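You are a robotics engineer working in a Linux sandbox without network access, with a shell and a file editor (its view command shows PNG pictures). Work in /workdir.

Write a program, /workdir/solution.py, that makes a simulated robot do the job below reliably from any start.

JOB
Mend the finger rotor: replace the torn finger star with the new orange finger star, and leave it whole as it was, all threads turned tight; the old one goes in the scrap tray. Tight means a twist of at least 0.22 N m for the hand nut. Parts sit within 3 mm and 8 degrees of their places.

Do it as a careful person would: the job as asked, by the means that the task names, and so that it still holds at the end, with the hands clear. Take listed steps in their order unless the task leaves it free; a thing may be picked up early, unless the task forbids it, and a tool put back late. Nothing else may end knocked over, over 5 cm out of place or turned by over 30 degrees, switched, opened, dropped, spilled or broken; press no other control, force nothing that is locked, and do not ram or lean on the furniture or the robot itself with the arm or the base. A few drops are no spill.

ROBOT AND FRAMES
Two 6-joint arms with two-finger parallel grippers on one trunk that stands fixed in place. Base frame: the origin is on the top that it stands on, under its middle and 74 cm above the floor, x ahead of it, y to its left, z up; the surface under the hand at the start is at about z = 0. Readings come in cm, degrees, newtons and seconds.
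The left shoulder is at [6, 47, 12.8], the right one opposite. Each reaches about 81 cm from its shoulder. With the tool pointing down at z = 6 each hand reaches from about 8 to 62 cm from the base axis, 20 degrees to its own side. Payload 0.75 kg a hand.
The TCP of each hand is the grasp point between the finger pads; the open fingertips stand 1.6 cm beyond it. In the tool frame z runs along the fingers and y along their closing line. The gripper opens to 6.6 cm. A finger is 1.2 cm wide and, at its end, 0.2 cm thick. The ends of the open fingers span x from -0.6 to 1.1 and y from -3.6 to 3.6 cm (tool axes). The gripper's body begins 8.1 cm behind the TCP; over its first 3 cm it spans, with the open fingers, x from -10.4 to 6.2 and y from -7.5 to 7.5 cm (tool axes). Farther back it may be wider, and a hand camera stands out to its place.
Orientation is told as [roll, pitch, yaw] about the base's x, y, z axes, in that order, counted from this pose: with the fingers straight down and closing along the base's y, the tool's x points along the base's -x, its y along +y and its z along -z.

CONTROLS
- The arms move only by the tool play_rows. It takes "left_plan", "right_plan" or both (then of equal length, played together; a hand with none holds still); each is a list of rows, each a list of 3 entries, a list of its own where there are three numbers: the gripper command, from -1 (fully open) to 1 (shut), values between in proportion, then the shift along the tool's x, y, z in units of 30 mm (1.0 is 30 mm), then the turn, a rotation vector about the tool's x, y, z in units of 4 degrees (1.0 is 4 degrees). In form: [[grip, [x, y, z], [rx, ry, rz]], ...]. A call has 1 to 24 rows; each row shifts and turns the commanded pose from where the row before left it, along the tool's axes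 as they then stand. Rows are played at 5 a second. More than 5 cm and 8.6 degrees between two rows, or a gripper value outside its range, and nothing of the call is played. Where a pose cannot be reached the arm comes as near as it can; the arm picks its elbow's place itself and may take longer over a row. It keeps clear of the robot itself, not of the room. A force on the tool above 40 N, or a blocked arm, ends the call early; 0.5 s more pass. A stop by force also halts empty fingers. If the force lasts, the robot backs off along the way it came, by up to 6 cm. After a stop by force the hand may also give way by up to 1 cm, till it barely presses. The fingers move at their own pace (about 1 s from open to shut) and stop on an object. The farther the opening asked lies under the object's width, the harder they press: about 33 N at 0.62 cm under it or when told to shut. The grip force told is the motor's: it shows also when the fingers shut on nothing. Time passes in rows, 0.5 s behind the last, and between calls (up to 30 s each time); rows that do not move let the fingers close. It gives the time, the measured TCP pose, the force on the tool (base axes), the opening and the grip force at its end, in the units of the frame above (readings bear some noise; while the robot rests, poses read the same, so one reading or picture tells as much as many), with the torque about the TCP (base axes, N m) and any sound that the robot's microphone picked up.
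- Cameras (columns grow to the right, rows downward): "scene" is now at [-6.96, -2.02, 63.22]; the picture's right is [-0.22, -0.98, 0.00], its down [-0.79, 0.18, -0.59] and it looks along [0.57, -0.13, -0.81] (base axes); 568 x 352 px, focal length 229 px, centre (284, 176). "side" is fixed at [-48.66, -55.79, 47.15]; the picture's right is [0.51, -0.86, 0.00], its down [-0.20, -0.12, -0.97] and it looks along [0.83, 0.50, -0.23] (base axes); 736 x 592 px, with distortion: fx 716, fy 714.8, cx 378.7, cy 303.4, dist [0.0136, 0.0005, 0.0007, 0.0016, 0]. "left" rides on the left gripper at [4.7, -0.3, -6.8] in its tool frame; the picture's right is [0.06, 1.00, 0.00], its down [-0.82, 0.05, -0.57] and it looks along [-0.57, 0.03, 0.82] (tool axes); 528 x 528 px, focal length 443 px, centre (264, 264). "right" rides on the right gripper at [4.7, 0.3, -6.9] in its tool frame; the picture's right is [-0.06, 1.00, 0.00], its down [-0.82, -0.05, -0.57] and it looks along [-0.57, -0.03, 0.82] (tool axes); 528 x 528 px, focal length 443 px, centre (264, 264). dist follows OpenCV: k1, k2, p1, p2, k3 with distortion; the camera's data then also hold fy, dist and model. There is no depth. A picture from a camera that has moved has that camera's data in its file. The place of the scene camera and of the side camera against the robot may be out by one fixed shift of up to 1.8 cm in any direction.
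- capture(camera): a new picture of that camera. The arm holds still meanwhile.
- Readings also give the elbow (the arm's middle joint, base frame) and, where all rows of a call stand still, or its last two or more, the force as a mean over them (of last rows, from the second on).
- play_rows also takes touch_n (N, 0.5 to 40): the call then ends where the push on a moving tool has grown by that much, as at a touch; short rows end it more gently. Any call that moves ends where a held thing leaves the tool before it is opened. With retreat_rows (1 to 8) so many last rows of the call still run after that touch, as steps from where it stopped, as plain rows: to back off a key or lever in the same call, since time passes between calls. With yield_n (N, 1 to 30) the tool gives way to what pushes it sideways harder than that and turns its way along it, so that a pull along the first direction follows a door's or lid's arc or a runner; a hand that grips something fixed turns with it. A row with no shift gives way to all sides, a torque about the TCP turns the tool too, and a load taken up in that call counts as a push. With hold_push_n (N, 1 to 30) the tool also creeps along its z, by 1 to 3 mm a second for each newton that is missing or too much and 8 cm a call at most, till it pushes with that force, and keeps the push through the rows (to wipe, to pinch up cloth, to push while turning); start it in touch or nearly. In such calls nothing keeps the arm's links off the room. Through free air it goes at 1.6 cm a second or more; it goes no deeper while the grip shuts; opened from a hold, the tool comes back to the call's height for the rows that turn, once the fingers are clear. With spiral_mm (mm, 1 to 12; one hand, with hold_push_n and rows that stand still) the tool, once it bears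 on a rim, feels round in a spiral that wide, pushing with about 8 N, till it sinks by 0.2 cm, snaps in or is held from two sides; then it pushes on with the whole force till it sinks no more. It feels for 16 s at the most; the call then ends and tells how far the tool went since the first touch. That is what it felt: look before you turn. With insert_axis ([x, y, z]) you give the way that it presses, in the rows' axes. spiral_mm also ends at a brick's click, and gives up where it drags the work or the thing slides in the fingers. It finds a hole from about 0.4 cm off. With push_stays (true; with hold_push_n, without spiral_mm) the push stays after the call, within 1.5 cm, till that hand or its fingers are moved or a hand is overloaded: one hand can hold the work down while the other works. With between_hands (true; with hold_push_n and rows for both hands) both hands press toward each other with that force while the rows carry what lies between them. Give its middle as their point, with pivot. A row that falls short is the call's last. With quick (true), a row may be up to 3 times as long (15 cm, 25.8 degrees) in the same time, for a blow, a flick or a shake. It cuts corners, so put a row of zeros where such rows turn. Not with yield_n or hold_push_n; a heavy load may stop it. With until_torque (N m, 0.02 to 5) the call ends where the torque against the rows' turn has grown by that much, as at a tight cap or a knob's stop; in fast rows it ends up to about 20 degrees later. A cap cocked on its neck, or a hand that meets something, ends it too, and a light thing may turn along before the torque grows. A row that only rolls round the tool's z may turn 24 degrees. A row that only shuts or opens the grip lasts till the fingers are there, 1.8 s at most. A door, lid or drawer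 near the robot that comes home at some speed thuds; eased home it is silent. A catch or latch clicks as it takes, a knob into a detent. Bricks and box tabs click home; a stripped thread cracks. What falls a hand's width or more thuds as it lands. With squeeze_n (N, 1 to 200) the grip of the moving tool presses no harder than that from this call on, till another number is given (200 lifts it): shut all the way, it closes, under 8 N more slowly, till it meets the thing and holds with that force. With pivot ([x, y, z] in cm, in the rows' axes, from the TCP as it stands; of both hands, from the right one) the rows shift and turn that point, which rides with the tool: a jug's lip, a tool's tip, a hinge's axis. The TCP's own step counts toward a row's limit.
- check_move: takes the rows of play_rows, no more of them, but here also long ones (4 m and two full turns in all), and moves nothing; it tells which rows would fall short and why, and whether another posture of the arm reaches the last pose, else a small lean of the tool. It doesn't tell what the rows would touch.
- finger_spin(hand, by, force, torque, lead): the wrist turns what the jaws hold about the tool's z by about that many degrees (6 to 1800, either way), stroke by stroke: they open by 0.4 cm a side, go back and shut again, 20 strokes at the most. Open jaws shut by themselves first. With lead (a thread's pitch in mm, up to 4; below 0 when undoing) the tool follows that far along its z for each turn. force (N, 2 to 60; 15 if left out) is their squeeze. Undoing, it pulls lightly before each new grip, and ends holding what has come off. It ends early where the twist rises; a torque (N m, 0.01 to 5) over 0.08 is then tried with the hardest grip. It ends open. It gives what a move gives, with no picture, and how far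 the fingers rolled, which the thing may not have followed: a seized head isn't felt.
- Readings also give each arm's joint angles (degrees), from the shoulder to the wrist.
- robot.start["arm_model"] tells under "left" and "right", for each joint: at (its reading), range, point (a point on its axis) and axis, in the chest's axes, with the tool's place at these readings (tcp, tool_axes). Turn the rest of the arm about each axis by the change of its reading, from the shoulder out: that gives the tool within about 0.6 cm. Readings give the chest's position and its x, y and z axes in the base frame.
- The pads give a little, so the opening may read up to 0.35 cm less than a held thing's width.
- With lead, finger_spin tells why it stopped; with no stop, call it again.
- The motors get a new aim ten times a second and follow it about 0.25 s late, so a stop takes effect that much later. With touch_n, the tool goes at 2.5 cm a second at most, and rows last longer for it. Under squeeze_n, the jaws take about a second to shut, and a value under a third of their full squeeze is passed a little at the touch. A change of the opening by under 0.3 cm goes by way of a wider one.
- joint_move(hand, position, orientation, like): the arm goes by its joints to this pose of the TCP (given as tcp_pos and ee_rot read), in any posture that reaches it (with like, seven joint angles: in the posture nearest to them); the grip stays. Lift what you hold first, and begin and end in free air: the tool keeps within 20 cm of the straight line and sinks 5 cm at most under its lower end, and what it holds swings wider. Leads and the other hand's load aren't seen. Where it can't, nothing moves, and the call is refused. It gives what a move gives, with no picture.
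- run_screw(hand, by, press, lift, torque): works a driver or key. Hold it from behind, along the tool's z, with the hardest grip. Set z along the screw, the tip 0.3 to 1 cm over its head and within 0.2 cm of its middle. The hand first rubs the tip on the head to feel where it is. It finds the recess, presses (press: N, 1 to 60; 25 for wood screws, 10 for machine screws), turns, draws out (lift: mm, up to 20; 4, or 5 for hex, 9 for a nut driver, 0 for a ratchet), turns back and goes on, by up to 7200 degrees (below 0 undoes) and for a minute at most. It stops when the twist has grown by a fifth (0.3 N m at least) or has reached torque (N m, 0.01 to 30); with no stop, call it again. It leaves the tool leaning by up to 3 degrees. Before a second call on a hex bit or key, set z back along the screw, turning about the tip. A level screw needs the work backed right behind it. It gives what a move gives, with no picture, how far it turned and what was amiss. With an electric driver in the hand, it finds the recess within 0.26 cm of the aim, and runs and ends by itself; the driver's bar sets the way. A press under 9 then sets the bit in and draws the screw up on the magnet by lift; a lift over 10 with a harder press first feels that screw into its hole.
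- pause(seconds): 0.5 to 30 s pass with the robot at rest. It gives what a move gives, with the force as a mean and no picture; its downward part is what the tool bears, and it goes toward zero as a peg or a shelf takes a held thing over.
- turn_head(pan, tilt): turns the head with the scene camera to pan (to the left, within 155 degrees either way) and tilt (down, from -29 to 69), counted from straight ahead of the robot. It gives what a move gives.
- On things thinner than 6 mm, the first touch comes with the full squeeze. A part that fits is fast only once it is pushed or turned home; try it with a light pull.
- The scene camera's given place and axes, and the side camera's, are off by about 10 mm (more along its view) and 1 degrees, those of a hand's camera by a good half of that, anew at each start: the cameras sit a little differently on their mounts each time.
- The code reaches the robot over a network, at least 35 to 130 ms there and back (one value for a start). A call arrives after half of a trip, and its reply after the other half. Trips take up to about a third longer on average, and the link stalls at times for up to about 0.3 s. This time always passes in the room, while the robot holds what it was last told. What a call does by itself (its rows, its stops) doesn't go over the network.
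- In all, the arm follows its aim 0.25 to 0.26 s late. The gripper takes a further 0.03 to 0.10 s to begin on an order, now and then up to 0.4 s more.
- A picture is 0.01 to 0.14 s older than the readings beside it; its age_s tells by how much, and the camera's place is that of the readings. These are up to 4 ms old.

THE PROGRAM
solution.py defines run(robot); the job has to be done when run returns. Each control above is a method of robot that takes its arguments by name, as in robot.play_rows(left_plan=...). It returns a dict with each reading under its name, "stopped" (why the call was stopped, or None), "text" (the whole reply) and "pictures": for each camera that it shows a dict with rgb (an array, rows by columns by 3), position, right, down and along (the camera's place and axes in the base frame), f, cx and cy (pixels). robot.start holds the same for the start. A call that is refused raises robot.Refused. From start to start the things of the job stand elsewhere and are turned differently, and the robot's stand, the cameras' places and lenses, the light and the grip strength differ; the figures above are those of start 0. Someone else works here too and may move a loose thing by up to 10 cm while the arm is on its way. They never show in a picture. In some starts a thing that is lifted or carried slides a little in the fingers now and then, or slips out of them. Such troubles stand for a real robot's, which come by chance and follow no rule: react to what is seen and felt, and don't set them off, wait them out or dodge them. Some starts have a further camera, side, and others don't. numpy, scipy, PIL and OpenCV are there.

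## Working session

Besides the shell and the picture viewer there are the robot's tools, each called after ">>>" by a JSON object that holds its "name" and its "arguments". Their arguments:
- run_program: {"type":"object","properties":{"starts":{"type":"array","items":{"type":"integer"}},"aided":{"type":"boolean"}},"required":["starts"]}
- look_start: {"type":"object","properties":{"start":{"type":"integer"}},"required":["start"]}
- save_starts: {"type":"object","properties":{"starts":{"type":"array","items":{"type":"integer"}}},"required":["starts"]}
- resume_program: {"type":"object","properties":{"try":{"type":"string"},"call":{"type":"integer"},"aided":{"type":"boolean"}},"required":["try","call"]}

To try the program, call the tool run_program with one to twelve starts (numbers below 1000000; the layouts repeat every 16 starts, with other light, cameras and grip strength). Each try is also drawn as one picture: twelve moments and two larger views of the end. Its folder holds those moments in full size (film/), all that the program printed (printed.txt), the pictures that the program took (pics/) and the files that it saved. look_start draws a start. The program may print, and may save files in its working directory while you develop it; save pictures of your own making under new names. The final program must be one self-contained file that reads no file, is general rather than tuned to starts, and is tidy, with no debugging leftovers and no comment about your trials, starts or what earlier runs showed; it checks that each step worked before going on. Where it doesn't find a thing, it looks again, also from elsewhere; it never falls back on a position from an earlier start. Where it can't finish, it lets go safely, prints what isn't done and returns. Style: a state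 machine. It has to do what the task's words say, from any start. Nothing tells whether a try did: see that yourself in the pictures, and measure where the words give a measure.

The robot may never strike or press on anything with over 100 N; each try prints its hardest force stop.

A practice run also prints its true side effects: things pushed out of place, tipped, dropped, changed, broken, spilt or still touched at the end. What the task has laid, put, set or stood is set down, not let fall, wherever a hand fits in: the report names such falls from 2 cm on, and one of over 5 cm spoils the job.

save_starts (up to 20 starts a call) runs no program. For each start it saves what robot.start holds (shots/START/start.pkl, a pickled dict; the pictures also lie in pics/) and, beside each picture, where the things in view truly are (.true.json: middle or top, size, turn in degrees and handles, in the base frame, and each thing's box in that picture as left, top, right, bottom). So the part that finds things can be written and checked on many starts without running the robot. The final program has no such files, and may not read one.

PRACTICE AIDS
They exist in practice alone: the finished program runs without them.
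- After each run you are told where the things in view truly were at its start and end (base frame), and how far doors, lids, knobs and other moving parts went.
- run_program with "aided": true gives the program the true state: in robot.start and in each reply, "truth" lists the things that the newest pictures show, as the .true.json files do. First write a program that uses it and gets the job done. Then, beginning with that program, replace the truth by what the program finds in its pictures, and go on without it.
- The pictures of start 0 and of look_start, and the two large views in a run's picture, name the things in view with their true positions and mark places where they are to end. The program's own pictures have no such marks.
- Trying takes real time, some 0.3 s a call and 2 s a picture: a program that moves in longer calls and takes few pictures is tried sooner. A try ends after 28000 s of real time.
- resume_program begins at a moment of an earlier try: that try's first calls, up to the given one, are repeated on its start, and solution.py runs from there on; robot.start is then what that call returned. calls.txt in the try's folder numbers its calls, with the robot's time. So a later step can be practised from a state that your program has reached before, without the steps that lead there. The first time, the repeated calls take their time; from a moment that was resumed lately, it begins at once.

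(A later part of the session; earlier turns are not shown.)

```bash
cd /workdir; cat src/p5_bench.py; cat dev/harness.py
```

```text
# -------------------------------------------------------------------- bench

STAR_REACH = 7.9
PITCHES = (0, -15, 15, -30, 30)
MENDED = ["new star", "spacer", "green star", "pressure ring", "hand nut"]
TORN = ["torn star"] + MENDED[1:]


def posts_of(model):
    """Upright cylinders (x, y, radius, top) that stand for a model."""
    rows = []
    for shapes, T in model:
        for shape in shapes:
            if isinstance(shape, Rod):
                rows += [(x, y, 0.6, z + 0.55) for x, y, z in apply(T, shape.spine(np.linspace(2.6, 7.1, 5)))]
                continue
            middle = shape.corners.mean(0)
            radius = np.linalg.norm(shape.corners - middle, axis=1).max()
            if radius < 3:
                x, y, z = apply(T, np.r_[middle, (shape.low + shape.high) / 2])
                half, sine = (shape.high - shape.low) / 2, np.sin(tilt_of(T))
                rows.append((x, y, radius + half * sine, z + half * abs(T[2, 2]) + radius * sine))
            else:
                rim = np.vstack([shape.rim(shape.corners)[0][::2], shape.corners])
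                rows += [(x, y, 0.2, z) for x, y, z in apply(T, shape.lifted(rim, shape.high))]
    return np.array(rows)


def balls_of(kind):
    """Balls (x, y, z, radius) round the underside of a part."""
    body = kind.shapes[0]
    rim = Prism.lifted(circle(np.linalg.norm(body.corners, axis=1).max() - 0.5, 12), 0.5)
    fingers = [rod.spine(np.linspace(2.6, 7.1, 5)) for rod in kind.shapes if isinstance(rod, Rod)]
    points = np.vstack([rim, 0.5 * UP] + fingers)
    return np.c_[points, np.full(len(points), 0.55)]


@functools.lru_cache
def hand_balls(opening):
    """Balls round a gripper's fingers, camera and body, in its tool frame."""
    rows = []
    for up in np.linspace(0.15, 9.7, 9):
        xs = np.linspace(Jaw.FAR - Jaw.FAR_SLOPE * up, Jaw.NEAR + Jaw.NEAR_SLOPE * up, 2 + int(up / 3))
        ys = opening / 2 + np.array([Jaw.INNER_SLOPE * up, Jaw.THICK + Jaw.OUTER_SLOPE * up])
        rows.append(grid(xs, np.r_[ys, -ys], [Jaw.TIP - up], [0.15]))
    rows.append(grid(np.linspace(3.5, 7.5, 3), np.linspace(-2, 2, 3), [-5.7], [1.0]))
    rows.append(grid(np.linspace(-9.4, 5.2, 9), np.linspace(-6.5, 6.5, 8), [-9.1], [1.0]))
    return np.vstack(rows + [grid([0], [0], [-14, -17, -20], [4.5])])


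def moved_balls(T, balls):
    return np.c_[apply(T, balls[:, :3]), balls[:, 3]]


def open_for(name):
    return min(KINDS[name].width + 2.0, Arm.FULL_OPENING)


def holds(arm, name):
    """Whether the jaws are shut to about the part's width."""
    return abs(arm.opening - KINDS[name].width) < 0.7


def grips_on(name, T, pitches=(0,)):
    """The tool poses in which the jaws can take a part that lies so, pitched by so many degrees."""
    kind = KINDS[name]
    return [T @ upright(kind.pinch * UP, yaw * DEG) @ pose(R=turn((0, pitch * DEG, 0))) @ tool_down(Jaw.TIP * UP, 0)
            for pitch in pitches for yaw in range(0, 360, 60 if kind.hexed else 30)]


class Bench:
    """What is known of the things on the table, and the room that they leave the hands."""
    CELLS = grid(np.arange(-8, 62, 1.5), np.arange(-58, 58, 1.5), [0.0])

    def __init__(self, arms):
        self.arms, self.stack, self.loose = arms, list(TORN), {}
        self.rotor = self.tray = None
        self.cluttered = np.zeros(len(self.CELLS), bool)

    def model(self, but=None):
        """The known things."""
        things = placed(rotor_model(self.stack) + [(SHAFT, pose())], self.rotor)
        things += [(KINDS[name].shapes, T) for name, T in self.loose.items() if name != but and T is not None]
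        return things + ([] if self.tray is None else [(TRAY, self.tray)])

    def posts(self, but=None):
        trunk = [(0, 0, 5.5, 10), (0, 0, 3.5, 60)]
        shoulders = [(*arm.chain.shoulder[:2], *size) for arm in self.arms for size in ((13, 3), (9, 15))]
        return np.vstack([trunk, shoulders, posts_of(self.model(but))])

    def obstacles(self, but=None):
        """The known things, and whatever else was seen on the table, which is taken to be tall."""
        return np.vstack([self.posts(but), self.CELLS[self.cluttered][:, [0, 1, 2, 2]] + (0, 0, 0.7, 27)])

    def map_clutter(self, picture):
        """Note where the picture shows something other than bare table and known things."""
        balls = [(x, y, z, radius + 2) for x, y, radius, top in self.posts()
                 for z in np.arange(0, min(top, 50) + 1, 2.0)]
        if self.tray is not None:
            balls.append((*self.tray[:3, 3], 0.7 * TRAY_SIDE))
        for arm in self.arms:
            bones = arm.chain.bones(arm.tool)
            balls += [(*p, 9) for a, b in zip(bones, bones[1:]) for p in np.linspace(a, b, 10)]
        grey = cv2.GaussianBlur(picture.rgb.mean(2), (0, 0), 1)
        busy = (np.hypot(*np.gradient(grey)) > 0.035) | (picture.tint != PALE)
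        pixels = picture.project(self.CELLS)
        seen = picture.lookup(1 - blots(picture, np.array(balls)), pixels) > 0
        self.cluttered[seen] = picture.lookup(cv2.dilate(busy.astype(np.uint8), np.ones((3, 3))), pixels)[seen] > 0

    @staticmethod
    def encounters(arm, T, opening, obstacles, laden=False):
        """For each ball round the hand in the pose T and each obstacle near it: the gap between them
        as seen from above, and how far the hand would have to rise for the ball to pass over."""
        _, elbow, wrist, _ = arm.chain.bones(T)
        balls = [moved_balls(T, hand_balls(round(opening, 1))), np.c_[np.linspace(wrist, elbow, 7), np.full(7, 4.0)]]
        if laden:
            balls.append(moved_balls(T @ arm.in_hand, balls_of(KINDS[arm.load])))
        x, y, z, radius = np.vstack(balls).T[:, :, None]
        ox, oy, width, top = obstacles[np.linalg.norm(obstacles[:, :2] - T[:2, 3], axis=1) - obstacles[:, 2] < 28].T
        return np.hypot(x - ox, y - oy) - radius - width, top - z + radius

    def elbow_room(self, arm, T, opening, obstacles):
        """How near the hand in this pose comes to anything that it does not pass over."""
        if moved_balls(T, hand_balls(round(opening, 1)))[:, 2].min() < 0.2:
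            return -1.0
        gap, rise = self.encounters(arm, T, opening, obstacles)
        return gap[rise > -0.8].min(initial=9)

    def ratings(self, arm, poses, opening, obstacles, retreat=5.5 * UP):
        """For each pose of the hand: high for room, an upright hand and little turning; -inf if it will not do."""
        rated = np.full(len(poses), -np.inf)
        for k, T in enumerate(poses):
            if arm.reaches(T) and arm.reaches(shifted(T, retreat)):
                room, roll = self.elbow_room(arm, T, opening, obstacles), arm.chain.guess(T)[5]
                if room > 0.3:
                    rated[k] = (min(room, 3) + 5 * min(room - 1.3, 0) - 0.2 * abs(roll - arm.q[5]) - 0.2 * abs(roll)
                                - np.linalg.norm(lean_of(T)) / (6 * DEG))
        return rated

    def way_out(self, name, T):
        """The shift that gets a part lying at T out from under the rotor's fingers."""
        lacking = STAR_REACH + KINDS[name].radius + 0.4 - apart(T, self.rotor)
        return max(lacking, 0) * unit((T - self.rotor)[:3, 3] * (1, 1, 0))

    def best_grip(self, arm, name, T):
        """The best pose in which the arm can take the part lying at T, with its rating."""
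        poses = grips_on(name, T, PITCHES)
        rated = self.ratings(arm, poses, open_for(name), self.obstacles(name), self.way_out(name, T) + 5.5 * UP)
        return rated.max(), poses[rated.argmax()]

    def route(self, arm, goal):
        """Poses that take the hand across to over the goal, as low as things allow."""
        start, obstacles = arm.tool, self.obstacles()
        a, b = start[:3, 3], goal[:3, 3]
        rolled = (arm.chain.guess(goal, margin=0)[5] - arm.q[5]) * np.sign(arm.chain.axes[5, 2])
        about = rolled + arm.chain.bearing(b) - arm.chain.bearing(a)
        swing = about + wrap(yaw_of(goal) - yaw_of(start) - about)
        tipping = lean_of(goal) - lean_of(start)
        lowest = 4 + Jaw.TIP + (KINDS[arm.load].pinch if arm.load else 0)
        aside = np.cross(UP, unit((b - a) * (1, 1, 0)))
        for margin, bow, turning in itertools.product((1.8, 0.3), (0, 8, -8, 16, -16), ((0, 1), (0.5, 1), (0, 0.5))):
            length = apart(start, goal) + 2 * abs(bow)
            turns = np.hypot(swing, np.linalg.norm(tipping)) / np.ptp(turning)
            u = np.linspace(0, 1, 2 + int(max(length / 1.5, turns / (7 * DEG))))
            points = a + np.outer(u, b - a) + np.outer(bow * np.sin(np.pi * u), aside)
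            poses = [tool_down(p, yaw_of(start) + swing * k, lean_of(start) + tipping * k)
                     for p, k in zip(points, np.interp(u, turning, (0, 1)))]
            ceiling = np.array([arm.chain.ceiling(T) for T in poses])
            if ceiling.min() < min(lowest, a[2] - 0.5):
                continue
            floor = points[:, 2] + [rise[gap < margin].max(initial=-99) + min(margin, 1.5) for gap, rise in (
                self.encounters(arm, T, arm.opening, obstacles, bool(arm.load)) for T in poses)]
            ramp = (floor - 1.5 * (np.abs(u - u[:, None]) * max(length, 6) - 1.5).clip(min=0)).max(1)
            heights = np.minimum(np.maximum(np.maximum(ramp, points[:, 2]), lowest), ceiling)
            poses = [at_height(T, z) for T, z in zip(poses, heights)]
            if (floor <= ceiling).all() and all(arm.chain.guess(T, margin=0) is not None for T in poses):
                return poses
        raise Trouble(f"the {arm.side} hand has no free way to {np.round(b, 1)}")

    def travel(self, arm, goal):
        arm.joints_for(goal)
        poses = self.route(arm, goal)
        if poses[0][2, 3] > arm.tool[2, 3] + 0.3:
            arm.move(poses[0], step=2)
        arm.glide(poses[1:])
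        if poses[-1][2, 3] > goal[2, 3] + 0.05:
            arm.move(goal, step=2.5)

    def best_stand(self, giver, taker, p):
        """The best pose for the giver's load at the point p, for the taker to fetch it from; with its rating."""
        name, obstacles = giver.load, self.obstacles()
        stands = [upright(p, yaw * DEG) for yaw in range(0, 360, 15)]
        rated = self.ratings(giver, [T @ inv(giver.in_hand) for T in stands], open_for(name), obstacles)
        if taker and rated.max() > -np.inf:
            fetching = [self.best_grip(taker, name, T)[0] for T in stands[:4]]
            rated = np.minimum(rated, np.tile(fetching, 6)) + 0.2 * rated
        return rated.max(), stands[rated.argmax()]

    def free_stand(self, giver, taker, near):
        """A pose on bare table for the giver's load, from which the taker can fetch it; or None."""
        kind, obstacles = KINDS[giver.load], self.obstacles()
        spots = grid(np.arange(2, 56.0), np.arange(-44, 45.0), [0.0])
        far = {arm: np.linalg.norm((spots - arm.chain.shoulder)[:, :2], axis=1) for arm in self.arms}
        stretch = np.maximum(far[giver], far[taker])
        room = (np.linalg.norm(spots[:, None, :2] - obstacles[:, :2], axis=2) - obstacles[:, 2]).min(1) - kind.radius
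        if self.tray is not None:
            room[np.abs(apply(inv(self.tray), spots)).max(1) < TRAY_SIDE / 2] = -1
        cost = np.linalg.norm(spots - near, axis=1) + 12 * ((2.5 if kind.radius > 7 else 7.5) - room).clip(min=0)
        cost += 8 * (stretch - 57).clip(min=0)
        if giver is taker:  # keep out of the strip that both arms reach
            cost += 3 * (66 + kind.radius - np.maximum(*far.values())).clip(min=0)
        cost[(room < 0.8) | (stretch > 66)] = np.inf
        best = (-np.inf, None)
        for _ in range(12):
            if np.isinf(cost.min()) or best[0] > 0.5:
                break
            p = spots[cost.argmin()]
            best = max(best, self.best_stand(giver, taker, p), key=lambda rated: rated[0])
            cost[np.linalg.norm(spots - p, axis=1) < 2.5] = np.inf
        return best[1]


# ======================================================= development harness
import pickle, time, traceback, os
np.set_printoptions(precision=2, suppress=True, linewidth=200)
_log = []
_notes = open("notes.txt", "w")
_replay = pickle.load(open('/workdir/runs/%s/log.pkl' % REPLAY[0], 'rb'))[:REPLAY[1] + 1] if 'REPLAY' in globals() else []
def dbg(*a):
    print('[%d]' % (len(_log) - 1), *a, file=_notes, flush=True)
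def d6(A, B):
    return difference(A, B) * [1, 1, 1, 1 / DEG, 1 / DEG, 1 / DEG]
def p6(T):
    return d6(T, pose())
class _Log:
    def __init__(s, robot):
        s.robot, s.start, s.Refused = robot, _replay[0][2] if _replay else robot.start, robot.Refused
        _log.append(('start', {}, s.start))
    def __getattr__(s, n):
        def f(**kw):
            if len(_log) < len(_replay):
                assert _replay[len(_log)][0] == n, ('replay differs', len(_log), n)
                _log.append(_replay[len(_log)]); return _log[-1][2]
            r = getattr(s.robot, n)(**kw); _log.append((n, kw, r))
            side = kw.get('hand') or ('left' if 'left_plan' in kw else 'right' if 'right_plan' in kw else None)
            if side and n != 'check_move':
                extra = [l for l in r['text'].split('\n') if not l.startswith(('time', 'left_', 'right_', 'chest', 'head', 'left joints', 'right joints'))]
                dbg('   .', '' if n == 'play_rows' else n, side[0], len(kw.get(side + '_plan', [])), {k: v for k, v in kw.items() if not k.endswith('_plan') and k != 'hand'} or '', 't', r['time'], r[side + '_tcp_pos'], r[side + '_ee_rot'],
                    'F', r[side + '_ft_force'], 'T', r[side + '_ft_torque'], 'w', r[side + '_width'], r[side + '_grasp_force'], 'STOP ' + str(r['stopped']) if r['stopped'] else '', [e for e in extra if not e.startswith('stopped')] or '')
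            return r
        return f
_run = run
def run(robot):
    t = time.time()
    try:
        _run(_Log(robot))
    except Exception:
        dbg(traceback.format_exc()); print(traceback.format_exc()[-600:])
    dbg('real %.0f s, cpu %.0f s' % (time.time() - t, time.process_time()))
    pickle.dump(_log, open('log.pkl', 'wb'))
def tr(name):
    n = {'new star': 'orange finger star', 'green star': 'green finger star', 'torn star': 'torn finger star'}.get(name, name)
    return [(t['centre'], t['yaw'], t['tilt']) for t in _log[-1][2].get('truth', []) if t['name'] == n and not (abs(t['centre'][0] - 23.5) < .2 and t['centre'][2] < 10.5 and t['centre'][2] > 4)]
```

```bash
cd /workdir; sed -n 1,270p src/p6_job.py
```

```text
# ---------------------------------------------------------------------- job

ROUGH, FINE = spread(0.15, 0.2, 1.0, 1.5), spread(0.07, 0.25, 0.6, 1.0)
NUT = "hand nut"
TIGHTENING, ENOUGH_TIGHTENING = 0.45, 0.33  # N m as read, which includes the wrist's own friction


def measure(picture, name, T, sigma, blockers=()):
    """The fit of a part that lies about so."""
    kind = KINDS[name]
    return max((fit(picture, [(kind.shapes, pose())], T @ upright((0, 0, 0), yaw * DEG), sigma,
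                    (14, 10, 7, 5, 3, 2, 2), blockers, kind.height / 2)
                for yaw in ((0, -20, 20) if name == NUT else (0,))), key=lambda found: found.quality)


def nearest(poses, T):
    """Of the poses the one that is turned least against T."""
    return min(poses, key=lambda S: np.linalg.norm(difference(S, T)[3:]))


class Job:
    """The state machine. Each state is a method that gives the next one."""

    def __init__(self, robot):
        self.robot, self.left, self.right = robot, Arm(robot, "left"), Arm(robot, "right")
        self.arms = [self.left, self.right]
        self.bench, self.scene_error = Bench(self.arms), pose()
        self.arm = self.part = None
        self.last_seen, self.handed_over = {}, set()
        self.top_height = SEATS[NUT]  # of the underside of the top part on the shaft
        self.scrapped = self.tight = self.regrasp = False
        self.troubles = 0

    def run(self):
        state = self.survey
        while state:
            dbg('STATE', state.__name__, self.part, self.arm and self.arm.side)  #D
            try:
                state = state()
            except (Trouble, self.robot.Refused) as trouble:
                print(f"{state.__name__}: {trouble}")
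                dbg('TROUBLE', trouble)  #D
                for arm in self.arms: arm.look(); dbg(tr(self.part))  #D
                self.overview(); dbg(tr(self.part))  #D
                self.troubles += 1
                state = self.recover if self.troubles < 6 else None

    # ---- seeing

    def overview(self):
        shot = self.robot.capture(camera="scene")["pictures"]["scene"]
        return Picture(shot, self.scene_error @ Picture.told_pose(shot))

    def sight_rotor(self, arm, picture):
        """The rotor's pose as this hand sees it."""
        bench = self.bench
        found = fit(picture, rotor_model(bench.stack), bench.rotor, spread(0.1, 0.1, 0.2, 0.3),
                    blockers=arm.blockers + [(SHAFT, bench.rotor)], height=17)
        dbg('rotor q %.2f' % found.quality, found.count, d6(found.pose @ pose(19 * UP), bench.rotor @ pose(19 * UP)))  #D
        return found.pose if found.quality > 0.5 else bench.rotor

    def sight_on_shaft(self, arm, picture, name, heights):
        """The pose of a part on the shaft, at about one of the heights; or None."""
        blockers = arm.jaws + [(SHAFT, self.bench.rotor)]
        found = max((measure(picture, name, self.bench.rotor @ pose(z * UP), spread(0.1, 0.4, 2, 4), blockers)
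                     for z in heights), key=lambda found: found.quality)
        dbg('on shaft', name, 'q %.2f' % found.quality, found.count, d6(found.pose, self.bench.rotor))  #D
        return found.pose if found.quality > 0.45 else None

    def sight_on_table(self, arm, name, expected):
        """The part's pose in a new picture of this hand, or None."""
        bench, picture = self.bench, arm.look()
        blockers = arm.jaws + placed(rotor_model(bench.stack) + [(SHAFT, pose())], bench.rotor)
        others = [T for other, T in bench.loose.items() if other != name and T is not None] + [bench.rotor]
        places = [expected] + [T for T in likely_places(picture, name, 2) if min(apart(T, S) for S in others) > 3]
        fits = [measure(picture, name, T, spread(0.6, 0.15, 1, 6), blockers) for T in places]
        found = max(fits, key=lambda found: found.quality * min(found.count, 40))
        dbg('on table', name, ['%.2f/%d' % (f.quality, f.count) for f in fits], p6(found.pose), tr(name))  #D
        self.last_seen[name] = expected
        bench.loose[name] = found.pose if found.quality > 0.5 and found.count > 30 else None
        return bench.loose[name]

    def check_load(self, arm):
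        """See how the load sits in the jaws. Gives the picture."""
        name = arm.load
        if not holds(arm, name):
            raise Trouble(f"the {name} is not in the jaws")
        picture = arm.look()
        found = measure(picture, name, arm.carried, spread(0.3, 0.3, 3, 3), arm.jaws + [(SHAFT, self.bench.rotor)])
        dbg('in hand', name, 'q %.2f' % found.quality, found.count, d6(found.pose, arm.carried), 'tilt %.1f' % (tilt_of(found.pose) / DEG), tr(name))  #D
        if found.quality > 0.45:
            arm.in_hand = inv(arm.tool) @ found.pose
        return picture

    # ---- handling

    def rest(self, arm):
        T = tool_down((*(arm.chain.shoulder[:2] + (24, 0)), 28), 0)
        if apart(arm.tool, T) > 2:
            self.bench.travel(arm, T)

    def use(self, arm):
        """Have this arm work, and the other one stand aside."""
        self.arm = arm
        self.rest(self.right if arm is self.left else self.left)
        return arm

    def over_shaft(self, poses, way=0):
        """Of the left hand's poses the one that needs the least turning, or leaves most room to turn that way."""
        arm = self.left
        rolls = [(arm.chain.guess(T, margin=10 * DEG), T) for T in poses if arm.reaches(T)]
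        rolls = [(q[5], T) for q, T in rolls if q is not None]
        if not rolls:
            raise Trouble("the left arm does not reach over the shaft")
        return min(rolls, key=lambda roll: way * roll[0] if way else abs(roll[0] - arm.q[5] / 2))[1]

    def close_on(self, arm, name, T):
        """Shut the jaws on the part, which lies at T."""
        arm.set_jaws(0)
        if not holds(arm, name):
            arm.set_jaws(open_for(name))
            raise Trouble(f"the jaws missed the {name}")
        arm.load, arm.in_hand = name, inv(arm.tool) @ T

    def let_go(self, arm):
        """Open the jaws. Gives the pose of what they held."""
        name, T = arm.load, arm.carried
        arm.set_jaws(open_for(name))
        arm.load = None
        return T

    def grip_on_shaft(self, way=0):
        """Look at the top part on the shaft, and grip it with the left hand."""
        arm, bench, name = self.use(self.left), self.bench, self.bench.stack[-1]
        kind = KINDS[name]
        arm.set_jaws(open_for(name))
        bench.travel(arm, self.over_shaft([at_height(T, SHAFT_TOP + 4.7) for T in grips_on(name, bench.rotor)], way))
        picture = arm.look()
        rotor, T = self.sight_rotor(arm, picture), self.sight_on_shaft(arm, picture, name, [self.top_height])
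        if T is None:
            raise Trouble(f"the {name} is not seen on the shaft")
        T = upright((*rotor[:2, 3], T[2, 3]), yaw_of(T))
        grip = tool_down(T[:3, 3] + (kind.pinch + Jaw.TIP) * UP, yaw_of(arm.tool))
        if kind.radius > 7:
            grip = nearest(grips_on(name, T), grip)
        arm.move(grip, step=1.2)
        arm.settle(grip, ROUGH, Jaw.TIP)
        self.close_on(arm, name, T)
        return arm

    def lift_off_shaft(self, arm):
        stack = self.bench.stack
        stack.pop()
        self.top_height = SEATS[stack[-1]] if stack else None
        arm.move(shifted(arm.tool, (SHAFT_TOP + 1.5 - arm.carried[2, 3]) * UP), step=0.9)
        self.check_load(arm)

    def offer_to_shaft(self, arm, way=0):
        """Bring the load in line just over the shaft. Gives the hand's pose that would put it at height zero."""
        bench, name = self.bench, arm.load
        above = pose((SHAFT_TOP + 1.5) * UP)
        T = self.over_shaft([bench.rotor @ above @ upright((0, 0, 0), yaw * DEG) @ inv(arm.in_hand)
                             for yaw in range(0, 360, 60)], way)
        turned = inv(bench.rotor @ above) @ T @ arm.in_hand
        bench.travel(arm, T)
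        rotor = self.sight_rotor(arm, self.check_load(arm))
        T = rotor @ turned @ inv(arm.in_hand)
        near = shifted(T, (SHAFT_TOP + 0.5) * UP)
        arm.move(near, step=0.6)
        arm.settle(near, FINE, Jaw.TIP + KINDS[name].pinch + 0.5)
        dbg('offered', d6(arm.carried, rotor))  #D
        return T

    def set_down(self, arm, stand):
        """Carry the load over and stand it in that pose."""
        bench, name = self.bench, arm.load
        bench.travel(arm, shifted(stand @ inv(arm.in_hand), 4.2 * UP))
        self.check_load(arm)
        T = stand @ inv(arm.in_hand)
        arm.move(shifted(T, 0.5 * UP), step=1.0)
        if arm.ease_down(T) > 0.8:
            raise Trouble(f"something is in the way of the {name}")
        self.last_seen[name] = bench.loose[name] = self.let_go(arm)
        self.regrasp = False
        arm.move(shifted(T, 5.5 * UP), step=2)
        if self.sight_on_table(arm, name, bench.loose[name]) is None:
            raise Trouble(f"the {name} is not where it was set down")

    def turn_nut(self, arm, angle, step=24 * DEG, **options):
        """Turn the nut on its thread, anticlockwise if positive. Gives whether its torque stopped the turn."""
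        start = arm.q[5]
        stopped = arm.roll(angle, step, **options)
        if stopped and "torque" not in stopped:
            raise Trouble(f"turning the {NUT} was {stopped}")
        self.top_height = np.clip(self.top_height + (arm.q[5] - start) / (2 * np.pi) * PITCH, SEATS[NUT], THREAD_TOP)
        return bool(stopped)

    def regrip_nut(self, arm, way):
        """Open, turn the hand back by whole lobes of the nut and grip again, to go on turning that way."""
        nut = upright((*self.bench.rotor[:2, 3], self.top_height), yaw_of(self.let_go(arm)))
        arm.roll(-way * (abs(arm.roll_room(-way)) // (60 * DEG)) * 60 * DEG)
        arm.take_as_free()
        arm.settle(tool_down(nut[:3, 3] + (KINDS[NUT].pinch + Jaw.TIP) * UP, yaw_of(arm.tool)), ROUGH, Jaw.TIP, tries=5)
        self.close_on(arm, NUT, nut)

    def wind_up(self, arm):
        """Turn on against the nut's seat in small steps. Gives the greatest torque read."""
        if abs(arm.roll_room(-1)) < 30 * DEG:
            self.regrip_nut(arm, -1)
        most = 0.0
        for _ in range(14):
            arm.roll(-1.5 * DEG)
            arm.play(arm.still(3))
            most = max(most, arm.torque[2])
            if most >= TIGHTENING or not holds(arm, NUT):
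                break
        return most

    # ---- states

    def survey(self):
        """Find the rotor in a picture of the whole table."""
        for pan, tilt in ((0, 60), (-20, 55), (20, 55)):
            self.robot.turn_head(pan=pan, tilt=tilt)
            found = find_rotor(self.overview(), self.bench.stack)
            if found:
                self.bench.rotor = upright((*found.pose[:2, 3], 0), yaw_of(found.pose))
                self.robot.turn_head(pan=0, tilt=60)
                return self.calibrate
        raise Trouble("the rotor is not in sight")

    def calibrate(self):
        """Learn the arms' and cameras' errors from views of the jaws and of the rotor."""
        bench = self.bench
        calibration, model = Calibration(self.arms, bench.rotor), rotor_model(bench.stack)
        # distance from the rotor, height, and heading against the arm's own
        tours = ((self.right, ((16, 25, 0), (22, 11, 10), (11, 24.5, -45), (11, 24.5, 50))),
                 (self.left, ((16, 25, 0), (22, 11, -20), (7, 25, -80), (5, 24.5, 95), (6, 25, 7))))
        for arm, tour in tours:
            shot = self.robot.start["pictures"][arm.side]
            found = fit_mount(shot, arm.told_mount, self.robot.start[arm.side + "_width"])
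            if found.quality < 0.5:
                raise Trouble(f"the {arm.side} jaws are not seen")
            calibration.add(arm, Picture(shot, arm.told_mount), found)
            self.use(arm)
            seen = 0
            for distance, height, aside in tour:
                yaw = arm.chain.bearing(bench.rotor[:3, 3]) + aside * DEG
                T = tool_down(bench.rotor[:3, 3] - distance * heading(yaw) + height * UP, yaw)
                if np.isinf(bench.ratings(arm, [T], arm.opening, bench.obstacles(), 0 * UP)[0]) or (height < 22 and not seen):
                    continue
                bench.travel(arm, T)
                picture, T = arm.look(), bench.rotor
                if not seen:
                    T = sweep(picture, model, T, grid(span(6, 0.5), span(6, 0.5), span(2, 2)), span(12, 4) * DEG, 3)[1]
                found = fit(picture, model, T, spread(2, 2, 4, 6), (20, 14, 10, 7, 5, 3, 2, 2), arm.jaws, 12)
                dbg('view q %.2f' % found.quality, found.count, d6(found.pose, bench.rotor))  #D
                if found.quality > 0.6:
                    calibration.add(arm, picture, found, 12)
                    bench.rotor, seen = calibration.rotor, seen + 1
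            if seen < 3:
                raise Trouble(f"the {arm.side} hand does not see the rotor well")
        dbg('cal', p6(bench.rotor), [(a.zero_error / DEG).round(1).tolist() for a in self.arms], 'misfit %.1f' % np.abs(calibration.misfit(calibration.x)).max())  #D
        return self.map_table

    def map_table(self):
        """Find the new star, the tray and whatever else stands about."""
        bench = self.bench
```

```bash
cd /workdir; sed -n 271,510p src/p6_job.py
```

```text
        for arm in self.arms:
            self.rest(arm)
        picture = self.overview()
        rough = find_rotor(picture, bench.stack)
        if rough is None:
            raise Trouble("the rotor is not in sight")
        found = fit(picture, rotor_model(bench.stack), upright(rough.pose[:3, 3], yaw_of(bench.rotor)),
                    spread(1.5, 1.5, 1, 1), (3, 2, 2), height=8)
        correction = bench.rotor @ inv(found.pose)
        self.scene_error, picture.camera = correction @ self.scene_error, correction @ picture.camera
        bench.tray = find_tray(picture)
        bench.loose["new star"] = next((T for T in likely_places(picture, "new star") if apart(T, bench.rotor) > 10), None)
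        bench.map_clutter(picture)
        dbg('map', p6(bench.tray), p6(bench.loose['new star']), tr('new star'))  #D
        return self.choose

    def choose(self):
        """Decide which part is next."""
        bench = self.bench
        if "torn star" in bench.stack:
            self.part = bench.stack[-1]
            return self.unscrew if self.part == NUT else self.take_off
        if bench.stack and bench.stack[-1] != NUT and self.top_height > SEATS[bench.stack[-1]] + 0.25:
            self.part = bench.stack[-1]
            return self.take_off
        torn = bench.loose.get("torn star")
        if not self.scrapped and (bench.stack or torn is None or bench.best_grip(self.right, "torn star", torn)[0] > -np.inf):
            self.part = "torn star"
        elif bench.stack != MENDED:
            self.part = MENDED[len(bench.stack)]
        else:
            return self.finish if self.tight else self.tighten
        return self.search if bench.loose[self.part] is None else self.pick_up

    def unscrew(self):
        """Turn the nut stroke by stroke till a light pull takes it off."""
        arm = self.grip_on_shaft(way=1)
        self.tight = False
        for _ in range(14):
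            arm.bear(-0.5)
            self.turn_nut(arm, arm.roll_room(1))
            if self.top_height > THREAD_TOP - 0.35 and arm.bear(-3) > 0.25:
                self.lift_off_shaft(arm)
                return self.deliver
            self.regrip_nut(arm, 1)
        raise Trouble(f"the {NUT} does not come off")

    def take_off(self):
        """Draw the top part off the shaft."""
        self.lift_off_shaft(self.grip_on_shaft())
        return self.deliver

    def pick_up(self):
        """Take the part from the table, looking again on the way."""
        bench, name = self.bench, self.part
        T = bench.loose[name]
        wanted, bonus = self.right if name == "torn star" else self.left, 20 if name in self.handed_over else 4
        rating, grip, arm = max(((*bench.best_grip(arm, name, T), arm) for arm in self.arms),
                                key=lambda option: option[0] + bonus * (option[2] is wanted))
        if np.isinf(rating):
            raise Trouble(f"no hand can get at the {name}")
        dbg('grip', arm.side, 'rated %.1f' % rating, 'lean %.0f' % (np.linalg.norm(lean_of(grip)) / DEG))  #D
        self.use(arm).set_jaws(open_for(name))
        bench.travel(arm, shifted(grip, 5.5 * UP))
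        for rise in (2.6, 0):
            expected, T = T, self.sight_on_table(arm, name, T)
            if T is None or apart(T, expected) > 1.5:
                return self.choose
            grip = nearest(grips_on(name, upright(T[:3, 3], yaw_of(T)), PITCHES), grip)
            arm.move(shifted(grip, rise * UP), step=1.2)
        arm.settle(grip, ROUGH, Jaw.TIP)
        self.close_on(arm, name, T)
        del bench.loose[name]
        way_out = bench.way_out(name, T)
        if way_out.any():
            arm.move(shifted(grip, 0.9 * UP), step=0.5)
            arm.move(shifted(grip, way_out + 0.9 * UP), step=0.8)
        arm.move(shifted(grip, way_out + 4 * UP), step=1.2)
        self.check_load(arm)
        return self.deliver

    def deliver(self):
        """Decide where the part in the hand goes."""
        arm = self.arm
        if self.part == "torn star":
            return self.scrap if arm is self.right else self.hand_over
        if arm is self.right:
            return self.hand_over
        if "torn star" in self.bench.stack or self.regrasp or np.linalg.norm(lean_of(arm.in_hand)) > 6 * DEG:
            return self.park
        return self.screw_on if self.part == NUT else self.mount

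    def park(self):
        """Stand the part on the table, on this arm's side of the rotor."""
        bench, arm = self.bench, self.arm
        toward = unit((arm.chain.shoulder + (24, 0, 0) - bench.rotor[:3, 3]) * (1, 1, 0))
        stand = bench.free_stand(arm, arm, bench.rotor[:3, 3] + 14 * toward)
        if stand is None:
            raise Trouble(f"there is no free place for the {self.part}")
        self.set_down(arm, stand)
        return self.choose

    def hand_over(self):
        """Stand the part where the other hand can take it."""
        arm = self.arm
        stand = self.bench.free_stand(arm, self.right if arm is self.left else self.left, at_height(arm.tool, 0)[:3, 3])
        if stand is None:
            return self.park
        self.set_down(arm, stand)
        self.handed_over.add(self.part)
        return self.choose

    def scrap(self):
        """Lay the torn star in the tray."""
        bench, arm = self.bench, self.arm
        rating, stand = bench.best_stand(arm, None, bench.tray[:3, 3] + TRAY_FLOOR * UP)
        if np.isinf(rating):
            raise Trouble("the hand cannot get into the tray")
        self.set_down(arm, stand)
        self.scrapped = True
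        return self.choose

    def mount(self):
        """Slide the part down the shaft to its seat, making sure at each step of the shaft that it goes on."""
        bench, arm, name = self.bench, self.arm, self.part
        T, seat = self.offer_to_shaft(arm), SEATS[name]
        for height in [z for z in (19.1, 17.7, 16.9) if z > seat + 0.6] + [seat + 0.4]:
            arm.move(shifted(T, height * UP), step=0.5)
            if arm.carried[2, 3] > height + 0.5:
                raise Trouble(f"the {name} catches on the shaft")
        if arm.ease_down(shifted(T, seat * UP)) > 0.3:
            raise Trouble(f"the {name} does not go down to its seat")
        self.last_seen[name], bench.loose[name] = self.let_go(arm), None
        arm.move(at_height(T, SHAFT_TOP + 4.2), step=2)
        T = self.sight_on_shaft(arm, arm.look(), name, [seat])
        if T is None:
            raise Trouble(f"the {name} is not seen on its seat")
        del bench.loose[name]
        bench.stack.append(name)
        self.top_height = T[2, 3]
        return self.choose

    def screw_on(self):
        """Start the nut on its thread, and try it with a light pull."""
        arm = self.arm
        T = self.offer_to_shaft(arm, way=-1)
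        arm.move(shifted(T, THREAD_TOP * UP), step=0.2)
        arm.bear(3)
        dbg('nut at', d6(arm.carried, self.bench.rotor))  #D
        self.top_height = THREAD_TOP
        binds = self.turn_nut(arm, arm.roll_room(-1), 13 * DEG, until_torque=0.2)
        dbg('nut at', d6(arm.carried, self.bench.rotor))  #D
        if arm.bear(-3) > 0.25:
            raise Trouble(f"the {NUT} has not taken its thread")
        self.bench.stack.append(NUT)
        self.let_go(arm) if binds else None
        return self.unscrew if binds else self.tighten

    def tighten(self):
        """Run the nut down to its seat, slowly at the last, and turn it tight."""
        arm = self.left if self.left.load else self.grip_on_shaft(way=-1)
        for _ in range(16):
            if abs(arm.roll_room(-1)) < 60 * DEG:
                self.regrip_nut(arm, -1)
            arm.bear(0.5)
            step = 24 * DEG if self.top_height > SEATS[NUT] + 0.3 else 4 * DEG
            if self.turn_nut(arm, arm.roll_room(-1), step, until_torque=0.15):
                torque = self.wind_up(arm)
                dbg('wound up to %.2f' % torque, 'counted %.2f' % self.top_height)  #D
                if torque >= ENOUGH_TIGHTENING:
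                    break
        else:
            raise Trouble(f"the {NUT} does not get tight")
        self.let_go(arm)
        arm.move(at_height(arm.tool, SHAFT_TOP + 4.7), step=1.5)
        T = self.sight_on_shaft(arm, arm.look(), NUT, [self.top_height])
        if T is None:
            raise Trouble(f"the {NUT} is not seen on the shaft")
        self.tight = T[2, 3] < SEATS[NUT] + 0.3
        return self.choose if self.tight else self.unscrew

    def search(self):
        """Look for a part that is not where it was thought to be."""
        bench, name = self.bench, self.part
        last = self.last_seen.get(name)
        if last is not None and apart(last, bench.rotor) < 6:
            arm = self.use(self.left)
            bench.travel(arm, self.over_shaft([at_height(T, SHAFT_TOP + 4.7) for T in grips_on(name, bench.rotor)]))
            T = self.sight_on_shaft(arm, arm.look(), name, [SEATS[name], 17.9, THREAD_TOP])
            if T is not None:
                del bench.loose[name]
                bench.stack.append(name)
                self.top_height = T[2, 3]
                return self.choose
        for arm in self.arms:
            self.rest(arm)
        others = [T for T in bench.loose.values() if T is not None] + [bench.rotor]
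        for T in [T for T in likely_places(self.overview(), name) if min(apart(T, S) for S in others) > 3]:
            arm = min(self.arms, key=lambda arm: np.linalg.norm(arm.chain.shoulder - T[:3, 3]))
            yaw = arm.chain.bearing(T[:3, 3])
            view = tool_down(T[:3, 3] - 7 * heading(yaw) + 14 * UP, yaw)
            if np.isfinite(bench.ratings(arm, [view], arm.opening, bench.obstacles(), 0 * UP)[0]):
                bench.travel(self.use(arm), view)
                if self.sight_on_table(arm, name, T) is not None:
                    return self.choose
        raise Trouble(f"the {name} is not to be found")

    def recover(self):
        """Draw the hand back, and see what it still holds."""
        bench, arm = self.bench, self.arm
        if bench.tray is None:
            return None
        name = arm.load
        if name in bench.stack:
            self.let_go(arm)
        elif name and not holds(arm, name):
            self.last_seen[name], bench.loose[name] = self.let_go(arm), None
        on_shaft = apart(arm.tool, bench.rotor) < 3
        height = SHAFT_TOP + 4.7 if on_shaft else min(max(arm.tool[2, 3], 9), arm.chain.ceiling(arm.tool))
        arm.move(at_height(arm.tool, height), step=1.0)
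        if not arm.load:
            return self.choose
        self.check_load(arm)
        return self.deliver

    def finish(self):
        for arm in self.arms:
            self.rest(arm)


def run(robot):
    Job(robot).run()
```

```bash
cd /workdir; grep -v '   \. ' runs/013_start1/notes.txt | cut -c1-260; ls runs/013_start1 runs/013_start1/film
```

```text
[0] STATE survey None None
[3] STATE calibrate None None
[5] view q 0.88 721 [-2.17  1.33  0.37  1.43 -2.63  1.22]
[7] view q 0.94 251 [ 0.41  0.19  0.23  0.29  0.38 -0.08]
[9] view q 0.87 699 [ 0.06 -0.16  0.06 -0.12 -0.24 -0.08]
[11] view q 0.86 691 [-0.03  0.01  0.01 -0.02 -0.08  0.02]
[15] view q 0.85 721 [ 0.97 -1.74  0.75 -2.72  0.3   2.51]
[17] view q 0.90 287 [-0.04 -0.21  0.03 -0.27  0.07  0.08]
[19] view q 0.79 586 [ 0.07  0.07  0.   -0.22  0.02 -0.1 ]
[22] view q 0.86 628 [ 0.02  0.03 -0.03 -0.11  0.09 -0.03]
[24] view q 0.88 673 [ 0.03 -0.02 -0.    0.03 -0.04  0.04]
[24] cal [22.72  5.05  0.    0.    0.   -0.11] [[0.5, 0.1, 0.0, -1.3, 2.1, -2.3], [-0.8, -0.2, 0.2, 2.1, 2.1, 0.1]] misfit 1.6
[24] STATE map_table None left
[26] map [ 28.54 -35.1   -0.01   0.01   0.     0.7 ] [21.8 -9.4  0.   0.   0.  28. ] [([22.6, -9.3, 1.2], 58.0, 0)]
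[26] STATE choose None left
[26] STATE unscrew hand nut left
[30] rotor q 0.87 455 [-0.06  0.02  0.03  0.   -0.12  0.01]
[30] on shaft hand nut q 0.64 60 [-0.03  0.02 18.45 -0.04 -1.16 -0.11]
[82] in hand hand nut q 0.68 61 [-0.01  0.09 -0.01  0.    1.07 -6.9 ] tilt 1.3 [([23.4, 5.2, 22.5], 111.0, 1)]
[82] STATE deliver hand nut left
[82] STATE park hand nut left
[85] in hand hand nut q 0.73 64 [-0.04 -0.01 -0.11 -0.34  2.73 -3.6 ] tilt 2.5 [([26.8, 21.9, 5.5], 11.0, 4)]
[90] on table hand nut ['0.87/87', '0.86/86'] [ 25.99  21.94   0.01  -0.03   0.04 104.67] [([26.7, 21.9, 1.2], 15.0, 0)]
[90] STATE choose hand nut left
[90] STATE take_off pressure ring left
[94] rotor q 0.91 455 [ 0.    0.01  0.02  0.01  0.09 -0.03]
[94] on shaft pressure ring q 0.95 84 [ 0.    0.01 17.43  0.03  0.2  -0.18]
[99] in hand pressure ring q 0.96 76 [ 0.17 -0.05  0.    0.44  0.45  0.07] tilt 0.5 [([23.6, 5.0, 21.7], -94.0, 0)]
[99] STATE deliver pressure ring left
[99] STATE park pressure ring left
[102] in hand pressure ring q 0.85 67 [-0.01 -0.   -0.    0.01  0.   -0.08] tilt 0.4 [([14.6, 21.8, 4.6], -48.0, 0)]
[107] on table pressure ring ['0.98/92', '0.98/92'] [13.91 21.92 -0.01 -0.33  0.19 45.17] [([14.6, 21.9, 0.5], -49.0, 0)]
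[107] STATE choose pressure ring left
[107] STATE take_off green star left
[111] rotor q 0.91 444 [ 0.01  0.   -0.01 -0.06  0.06 -0.02]
[111] on shaft green star q 0.96 201 [ 0.    0.   14.99 -0.13  0.09 -0.03]
[116] in hand green star q 0.85 117 [ 0.04 -0.01  0.03 -0.02  0.02  0.04] tilt 0.5 [([23.5, 4.8, 22.3], -90.0, 0)]
[116] STATE deliver green star left
[116] STATE park green star left
[119] in hand green star q 0.89 123 [ 0.   -0.    0.    0.03  0.01  0.02] tilt 0.9 [([38.7, 20.1, 4.8], -120.0, 1)]
[123] on table green star ['0.97/198', '0.97/198', '0.06/15'] [ 37.75  20.29   0.01  -0.03   0.26 -30.49] [([38.5, 20.3, 1.2], -120.0, 0)]
[123] STATE choose green star left
[123] STATE take_off spacer left
[126] rotor q 0.89 431 [-0.01 -0.01 -0.02  0.06  0.09 -0.04]
[126] on shaft spacer q 1.00 63 [-0.02 -0.01 13.37 -0.08  0.31 -0.12]
[131] in hand spacer q 0.97 59 [ 0.04 -0.04  0.02 -0.18 -0.02  0.01] tilt 0.1 [([23.6, 5.0, 21.7], -90.0, 0)]
[131] STATE deliver spacer left
[131] STATE park spacer left
[134] in hand spacer q 0.95 58 [ 0.01 -0.   -0.   -0.02 -0.05  0.01] tilt 1.2 [([26.0, 33.9, 5.7], -60.0, 1)]
[140] on table spacer ['1.00/80', '1.00/80', '0.16/13'] [24.96 34.15 -0.04  0.24  0.15 29.83] [([25.6, 34.1, 0.8], -59.0, 0)]
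[140] STATE choose spacer left
[140] STATE take_off torn star left
[143] rotor q 0.88 398 [ 0.01 -0.    0.    0.    0.01 -0.01]
[143] on shaft torn star q 0.78 154 [ 0.01  0.   11.01 -0.03 -0.01  0.03]
[147] in hand torn star q 0.72 116 [-0.04 -0.05 -0.02  0.17 -0.23  0.08] tilt 0.6 [([23.4, 4.8, 22.2], -90.0, 1)]
[147] STATE deliver torn star left
[147] STATE hand_over torn star left
[151] in hand torn star q 0.74 118 [ 0.01 -0.    0.01 -0.02 -0.05 -0.01] tilt 0.4 [([39.7, 0.0, 4.5], -15.0, 0)]
[156] on table torn star ['0.80/180', '0.80/180', '0.09/17'] [39.   -0.07  0.03  0.01  0.21 74.63] [([39.8, -0.1, 1.2], -15.0, 0)]
[156] STATE choose torn star left
[156] STATE pick_up torn star left
[156] grip right rated 2.8 lean 0
[160] on table torn star ['0.81/177', '0.81/177', '0.07/13'] [39.06  0.    0.04 -0.05  0.07 74.63] [([39.8, -0.1, 1.2], -15.0, 0)]
[162] on table torn star ['0.82/157', '0.82/158', '0.06/11'] [39.06  0.02  0.05 -0.08  0.08 74.6 ] [([39.8, -0.1, 1.2], -15.0, 0)]
[167] in hand torn star q 0.69 90 [ 0.17  0.12  0.38  0.53 -0.45 -0.51] tilt 0.3 [([39.8, -0.2, 5.2], -16.0, 0)]
[167] STATE deliver torn star right
[167] STATE scrap torn star right
[170] in hand torn star q 0.63 84 [ 0.05  0.07 -0.03  0.99 -0.11  2.46] tilt 1.8 [([29.5, -34.9, 6.0], -57.0, 2)]
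[172] TROUBLE the right arm was stopped in row 3 (right hand): the force on the tool passed its limit at 46 N (the readings are from after the stop); the commanded pose is now the measured one
[173] [([29.4, -35.2, 2.8], -62.0, 16)]
[174] [([29.4, -35.2, 2.8], -62.0, 16)]
[175] [([29.4, -35.2, 2.8], -62.0, 16)]
[175] STATE recover torn star right
[177] in hand torn star q 0.63 78 [-0.43 -0.23  0.09 -7.21 13.48 -0.82] tilt 13.6 [([29.7, -35.1, 7.9], -62.0, 15)]
[177] STATE deliver torn star right
[177] STATE scrap torn star right
[179] in hand torn star q 0.68 83 [-0.01 -0.02  0.   -1.07  1.   -0.49] tilt 0.5 [([29.6, -34.9, 6.5], -60.0, 0)]
[185] on table torn star ['0.79/145', '0.78/143', '0.08/16'] [ 28.52 -35.66   0.07  -1.21  -0.04  28.  ] [([29.3, -35.7, 1.2], -62.0, 1)]
[185] STATE choose torn star right
[185] STATE pick_up new star right
[185] grip left rated -1.5 lean 15
[191] on table new star ['0.99/195', '0.99/195', '0.08/18'] [21.76 -9.29  0.07  0.12  0.18 27.83] [([22.6, -9.3, 1.2], 58.0, 0)]
[193] on table new star ['0.96/194', '0.96/194', '0.06/12'] [21.76 -9.29  0.06  0.1   0.23 27.86] [([22.6, -9.3, 1.2], 58.0, 0)]
[199] in hand new star q 0.88 132 [ 0.02  0.01 -0.01  0.07 -0.3   0.08] tilt 0.4 [([22.4, -10.8, 5.3], 58.0, 0)]
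[199] STATE deliver new star left
[199] STATE park new star left
[203] in hand new star q 0.89 133 [ 0.   -0.   -0.01  0.03  0.04 -0.  ] tilt 0.7 [([37.8, 38.0, 6.0], 75.0, 1)]
[209] on table new star ['1.00/197', '0.99/196', '0.10/21'] [37.04 37.94  0.    0.15  0.37 45.33] [([37.8, 37.9, 1.2], 75.0, 0)]
[209] STATE choose new star left
[209] STATE pick_up new star left
[209] grip left rated 2.9 lean 0
[212] on table new star ['0.99/224', '0.99/224', '0.10/22'] [37.07 37.95 -0.02  0.1   0.47 45.34] [([37.8, 37.9, 1.2], 75.0, 0)]
[214] on table new star ['0.97/214', '0.97/214', '0.11/23'] [37.05 37.94 -0.04  0.08  0.51 45.32] [([37.8, 37.9, 1.2], 75.0, 0)]
[218] in hand new star q 0.92 145 [ 0.06  0.01 -0.02 -0.01 -0.31  0.09] tilt 0.4 [([37.6, 37.9, 5.4], 76.0, 0)]
[218] STATE deliver new star left
[218] STATE mount new star left
[221] in hand new star q 0.88 139 [ 0.   -0.   -0.01 -0.1  -0.07 -0.01] tilt 0.3 [([23.5, 4.8, 22.2], 30.0, 0)]
[221] rotor q 0.93 175 [-0.02 -0.    0.    0.05  0.03  0.07]
[224] offered [-0.02  0.03 20.29 -0.28 -0.13 -0.64]
[232] on shaft new star q 1.00 200 [-0.03  0.02 11.02  0.08  0.09  0.13]
[232] STATE choose new star left
[232] STATE pick_up spacer left
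[232] grip left rated 2.9 lean 0
[235] on table spacer ['0.97/78', '0.97/78', '0.17/14'] [24.97 34.15 -0.03  0.2   0.26 30.08] [([25.6, 34.1, 0.8], -59.0, 0)]
[237] on table spacer ['0.99/79', '0.99/79', '0.19/15'] [24.95 34.12 -0.02  0.18  0.26 30.24] [([25.6, 34.1, 0.8], -59.0, 0)]
[243] in hand spacer q 0.93 57 [ 0.07 -0.04 -0.07  0.59  1.52  0.01] tilt 1.4 [([25.6, 34.1, 5.2], -54.0, 1)]
[243] STATE deliver spacer left
[243] STATE mount spacer left
[246] in hand spacer q 0.81 50 [-0.02  0.06 -0.16  2.44  1.04 -0.  ] tilt 3.1 [([23.4, 4.9, 21.8], -82.0, 4)]
[246] rotor q 0.93 332 [-0.04  0.04  0.01 -0.09 -0.03  0.1 ]
[247] offered [-0.05 -0.05 20.15 -0.05 -0.14 -0.34]
[255] on shaft spacer q 1.00 63 [-0.04  0.02 13.36  0.21  0.38  0.03]
[255] STATE choose spacer left
[255] STATE pick_up green star left
[255] grip left rated 2.9 lean 0
[258] on table green star ['0.97/202', '0.97/202', '0.07/16'] [ 37.74  20.28   0.03  -0.1    0.34 -30.49] [([38.5, 20.3, 1.2], -120.0, 0)]
[260] on table green star ['0.94/182', '0.94/182', '0.07/13'] [ 37.76  20.27   0.02  -0.15   0.19 -30.46] [([38.5, 20.3, 1.2], -120.0, 0)]
[264] in hand green star q 0.88 122 [-0.04 -0.02 -0.05  0.05  0.04  0.14] tilt 0.6 [([38.3, 20.4, 5.0], -120.0, 1)]
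[264] STATE deliver green star left
[264] STATE mount green star left
[268] in hand green star q 0.87 121 [-0.01  0.01 -0.28  0.79  0.56 -0.32] tilt 1.0 [([23.4, 4.8, 22.3], -150.0, 1)]
[268] rotor q 0.94 276 [-0.05  0.03 -0.01 -0.1  -0.13  0.05]
[271] offered [  0.01   0.04  20.3    0.24  -0.12 -59.9 ]
[279] on shaft green star q 0.93 191 [-0.03  0.04 15.    0.08  0.03  0.27]
[279] STATE choose green star left
[279] STATE pick_up pressure ring left
[279] grip left rated 2.4 lean 0
[283] on table pressure ring ['1.00/93', '1.00/93'] [13.89 21.91 -0.01 -0.27  0.09 45.05] [([14.6, 21.9, 0.5], -49.0, 0)]
[285] on table pressure ring ['0.98/91', '0.98/91'] [13.93 21.92  0.01 -0.19  0.17 44.53] [([14.6, 21.9, 0.5], -49.0, 0)]
[289] in hand pressure ring q 0.78 62 [0.02 0.17 0.   0.26 0.19 0.02] tilt 0.5 [([14.6, 22.0, 4.9], -53.0, 0)]
[289] STATE deliver pressure ring left
[289] STATE mount pressure ring left
[293] in hand pressure ring q 0.91 72 [-0.02  0.02  0.01  0.09  0.2   0.02] tilt 0.3 [([23.4, 4.7, 21.8], -99.0, 1)]
[293] rotor q 0.84 327 [-0.01 -0.02 -0.01 -0.12 -0.05  0.08]
[295] offered [ 0.04  0.04 20.3   0.13  0.05 -0.16]
[301] on shaft pressure ring q 0.94 84 [ 0.08 -0.06 17.37  0.04  0.28  0.04]
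[301] STATE choose pressure ring left
[301] STATE pick_up hand nut left
[301] grip left rated 2.0 lean 0
[305] on table hand nut ['0.89/84', '0.90/85'] [ 25.95  21.91   0.02   0.    -0.01 -15.08] [([26.7, 21.9, 1.2], 15.0, 0)]
[307] on table hand nut ['0.87/82', '0.87/82'] [ 25.98  21.9   -0.01  -0.     0.   -15.42] [([26.7, 21.9, 1.2], 15.0, 0)]
[311] in hand hand nut q 0.77 72 [-0.03 -0.02 -0.02 -0.17 -0.15 -0.05] tilt 0.2 [([26.7, 21.9, 5.3], 15.0, 0)]
[311] STATE deliver hand nut left
[311] STATE screw_on hand nut left
[315] in hand hand nut q 0.73 69 [ 0.01  0.02 -0.01  0.26 -0.02  0.02] tilt 0.8 [([23.6, 4.6, 22.0], 90.0, 0)]
[315] rotor q 0.80 336 [-0.04  0.05 -0.01 -0.11 -0.02  0.02]
[317] offered [ 0.02  0.05 20.49 -0.31  0.15 59.9 ]
[319] nut at [ 0.02  0.04 19.45 -0.51 -0.39 60.29]
[320] nut at [ -0.06   0.05  19.28  -0.31   0.23 127.11]
[321] STATE tighten hand nut left
[373] wound up to 0.49 counted 18.40
[376] on shaft hand nut q 0.55 55 [-0.04  0.01 18.38  0.06  0.11 17.86]
[376] STATE choose hand nut left
[376] STATE finish hand nut left
[379] real 1201 s, cpu 36 s
runs/013_start1:
calls.txt
film
film.png
log.pkl
notes.txt
pics
printed.txt
solution.py

runs/013_start1/film:
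00_0s.png
01_24s.png
02_52s.png
03_90s.png
04_114s.png
05_147s.png
06_184s.png
07_233s.png
08_288s.png
09_409s.png
10_506s.png
11_609s.png
```

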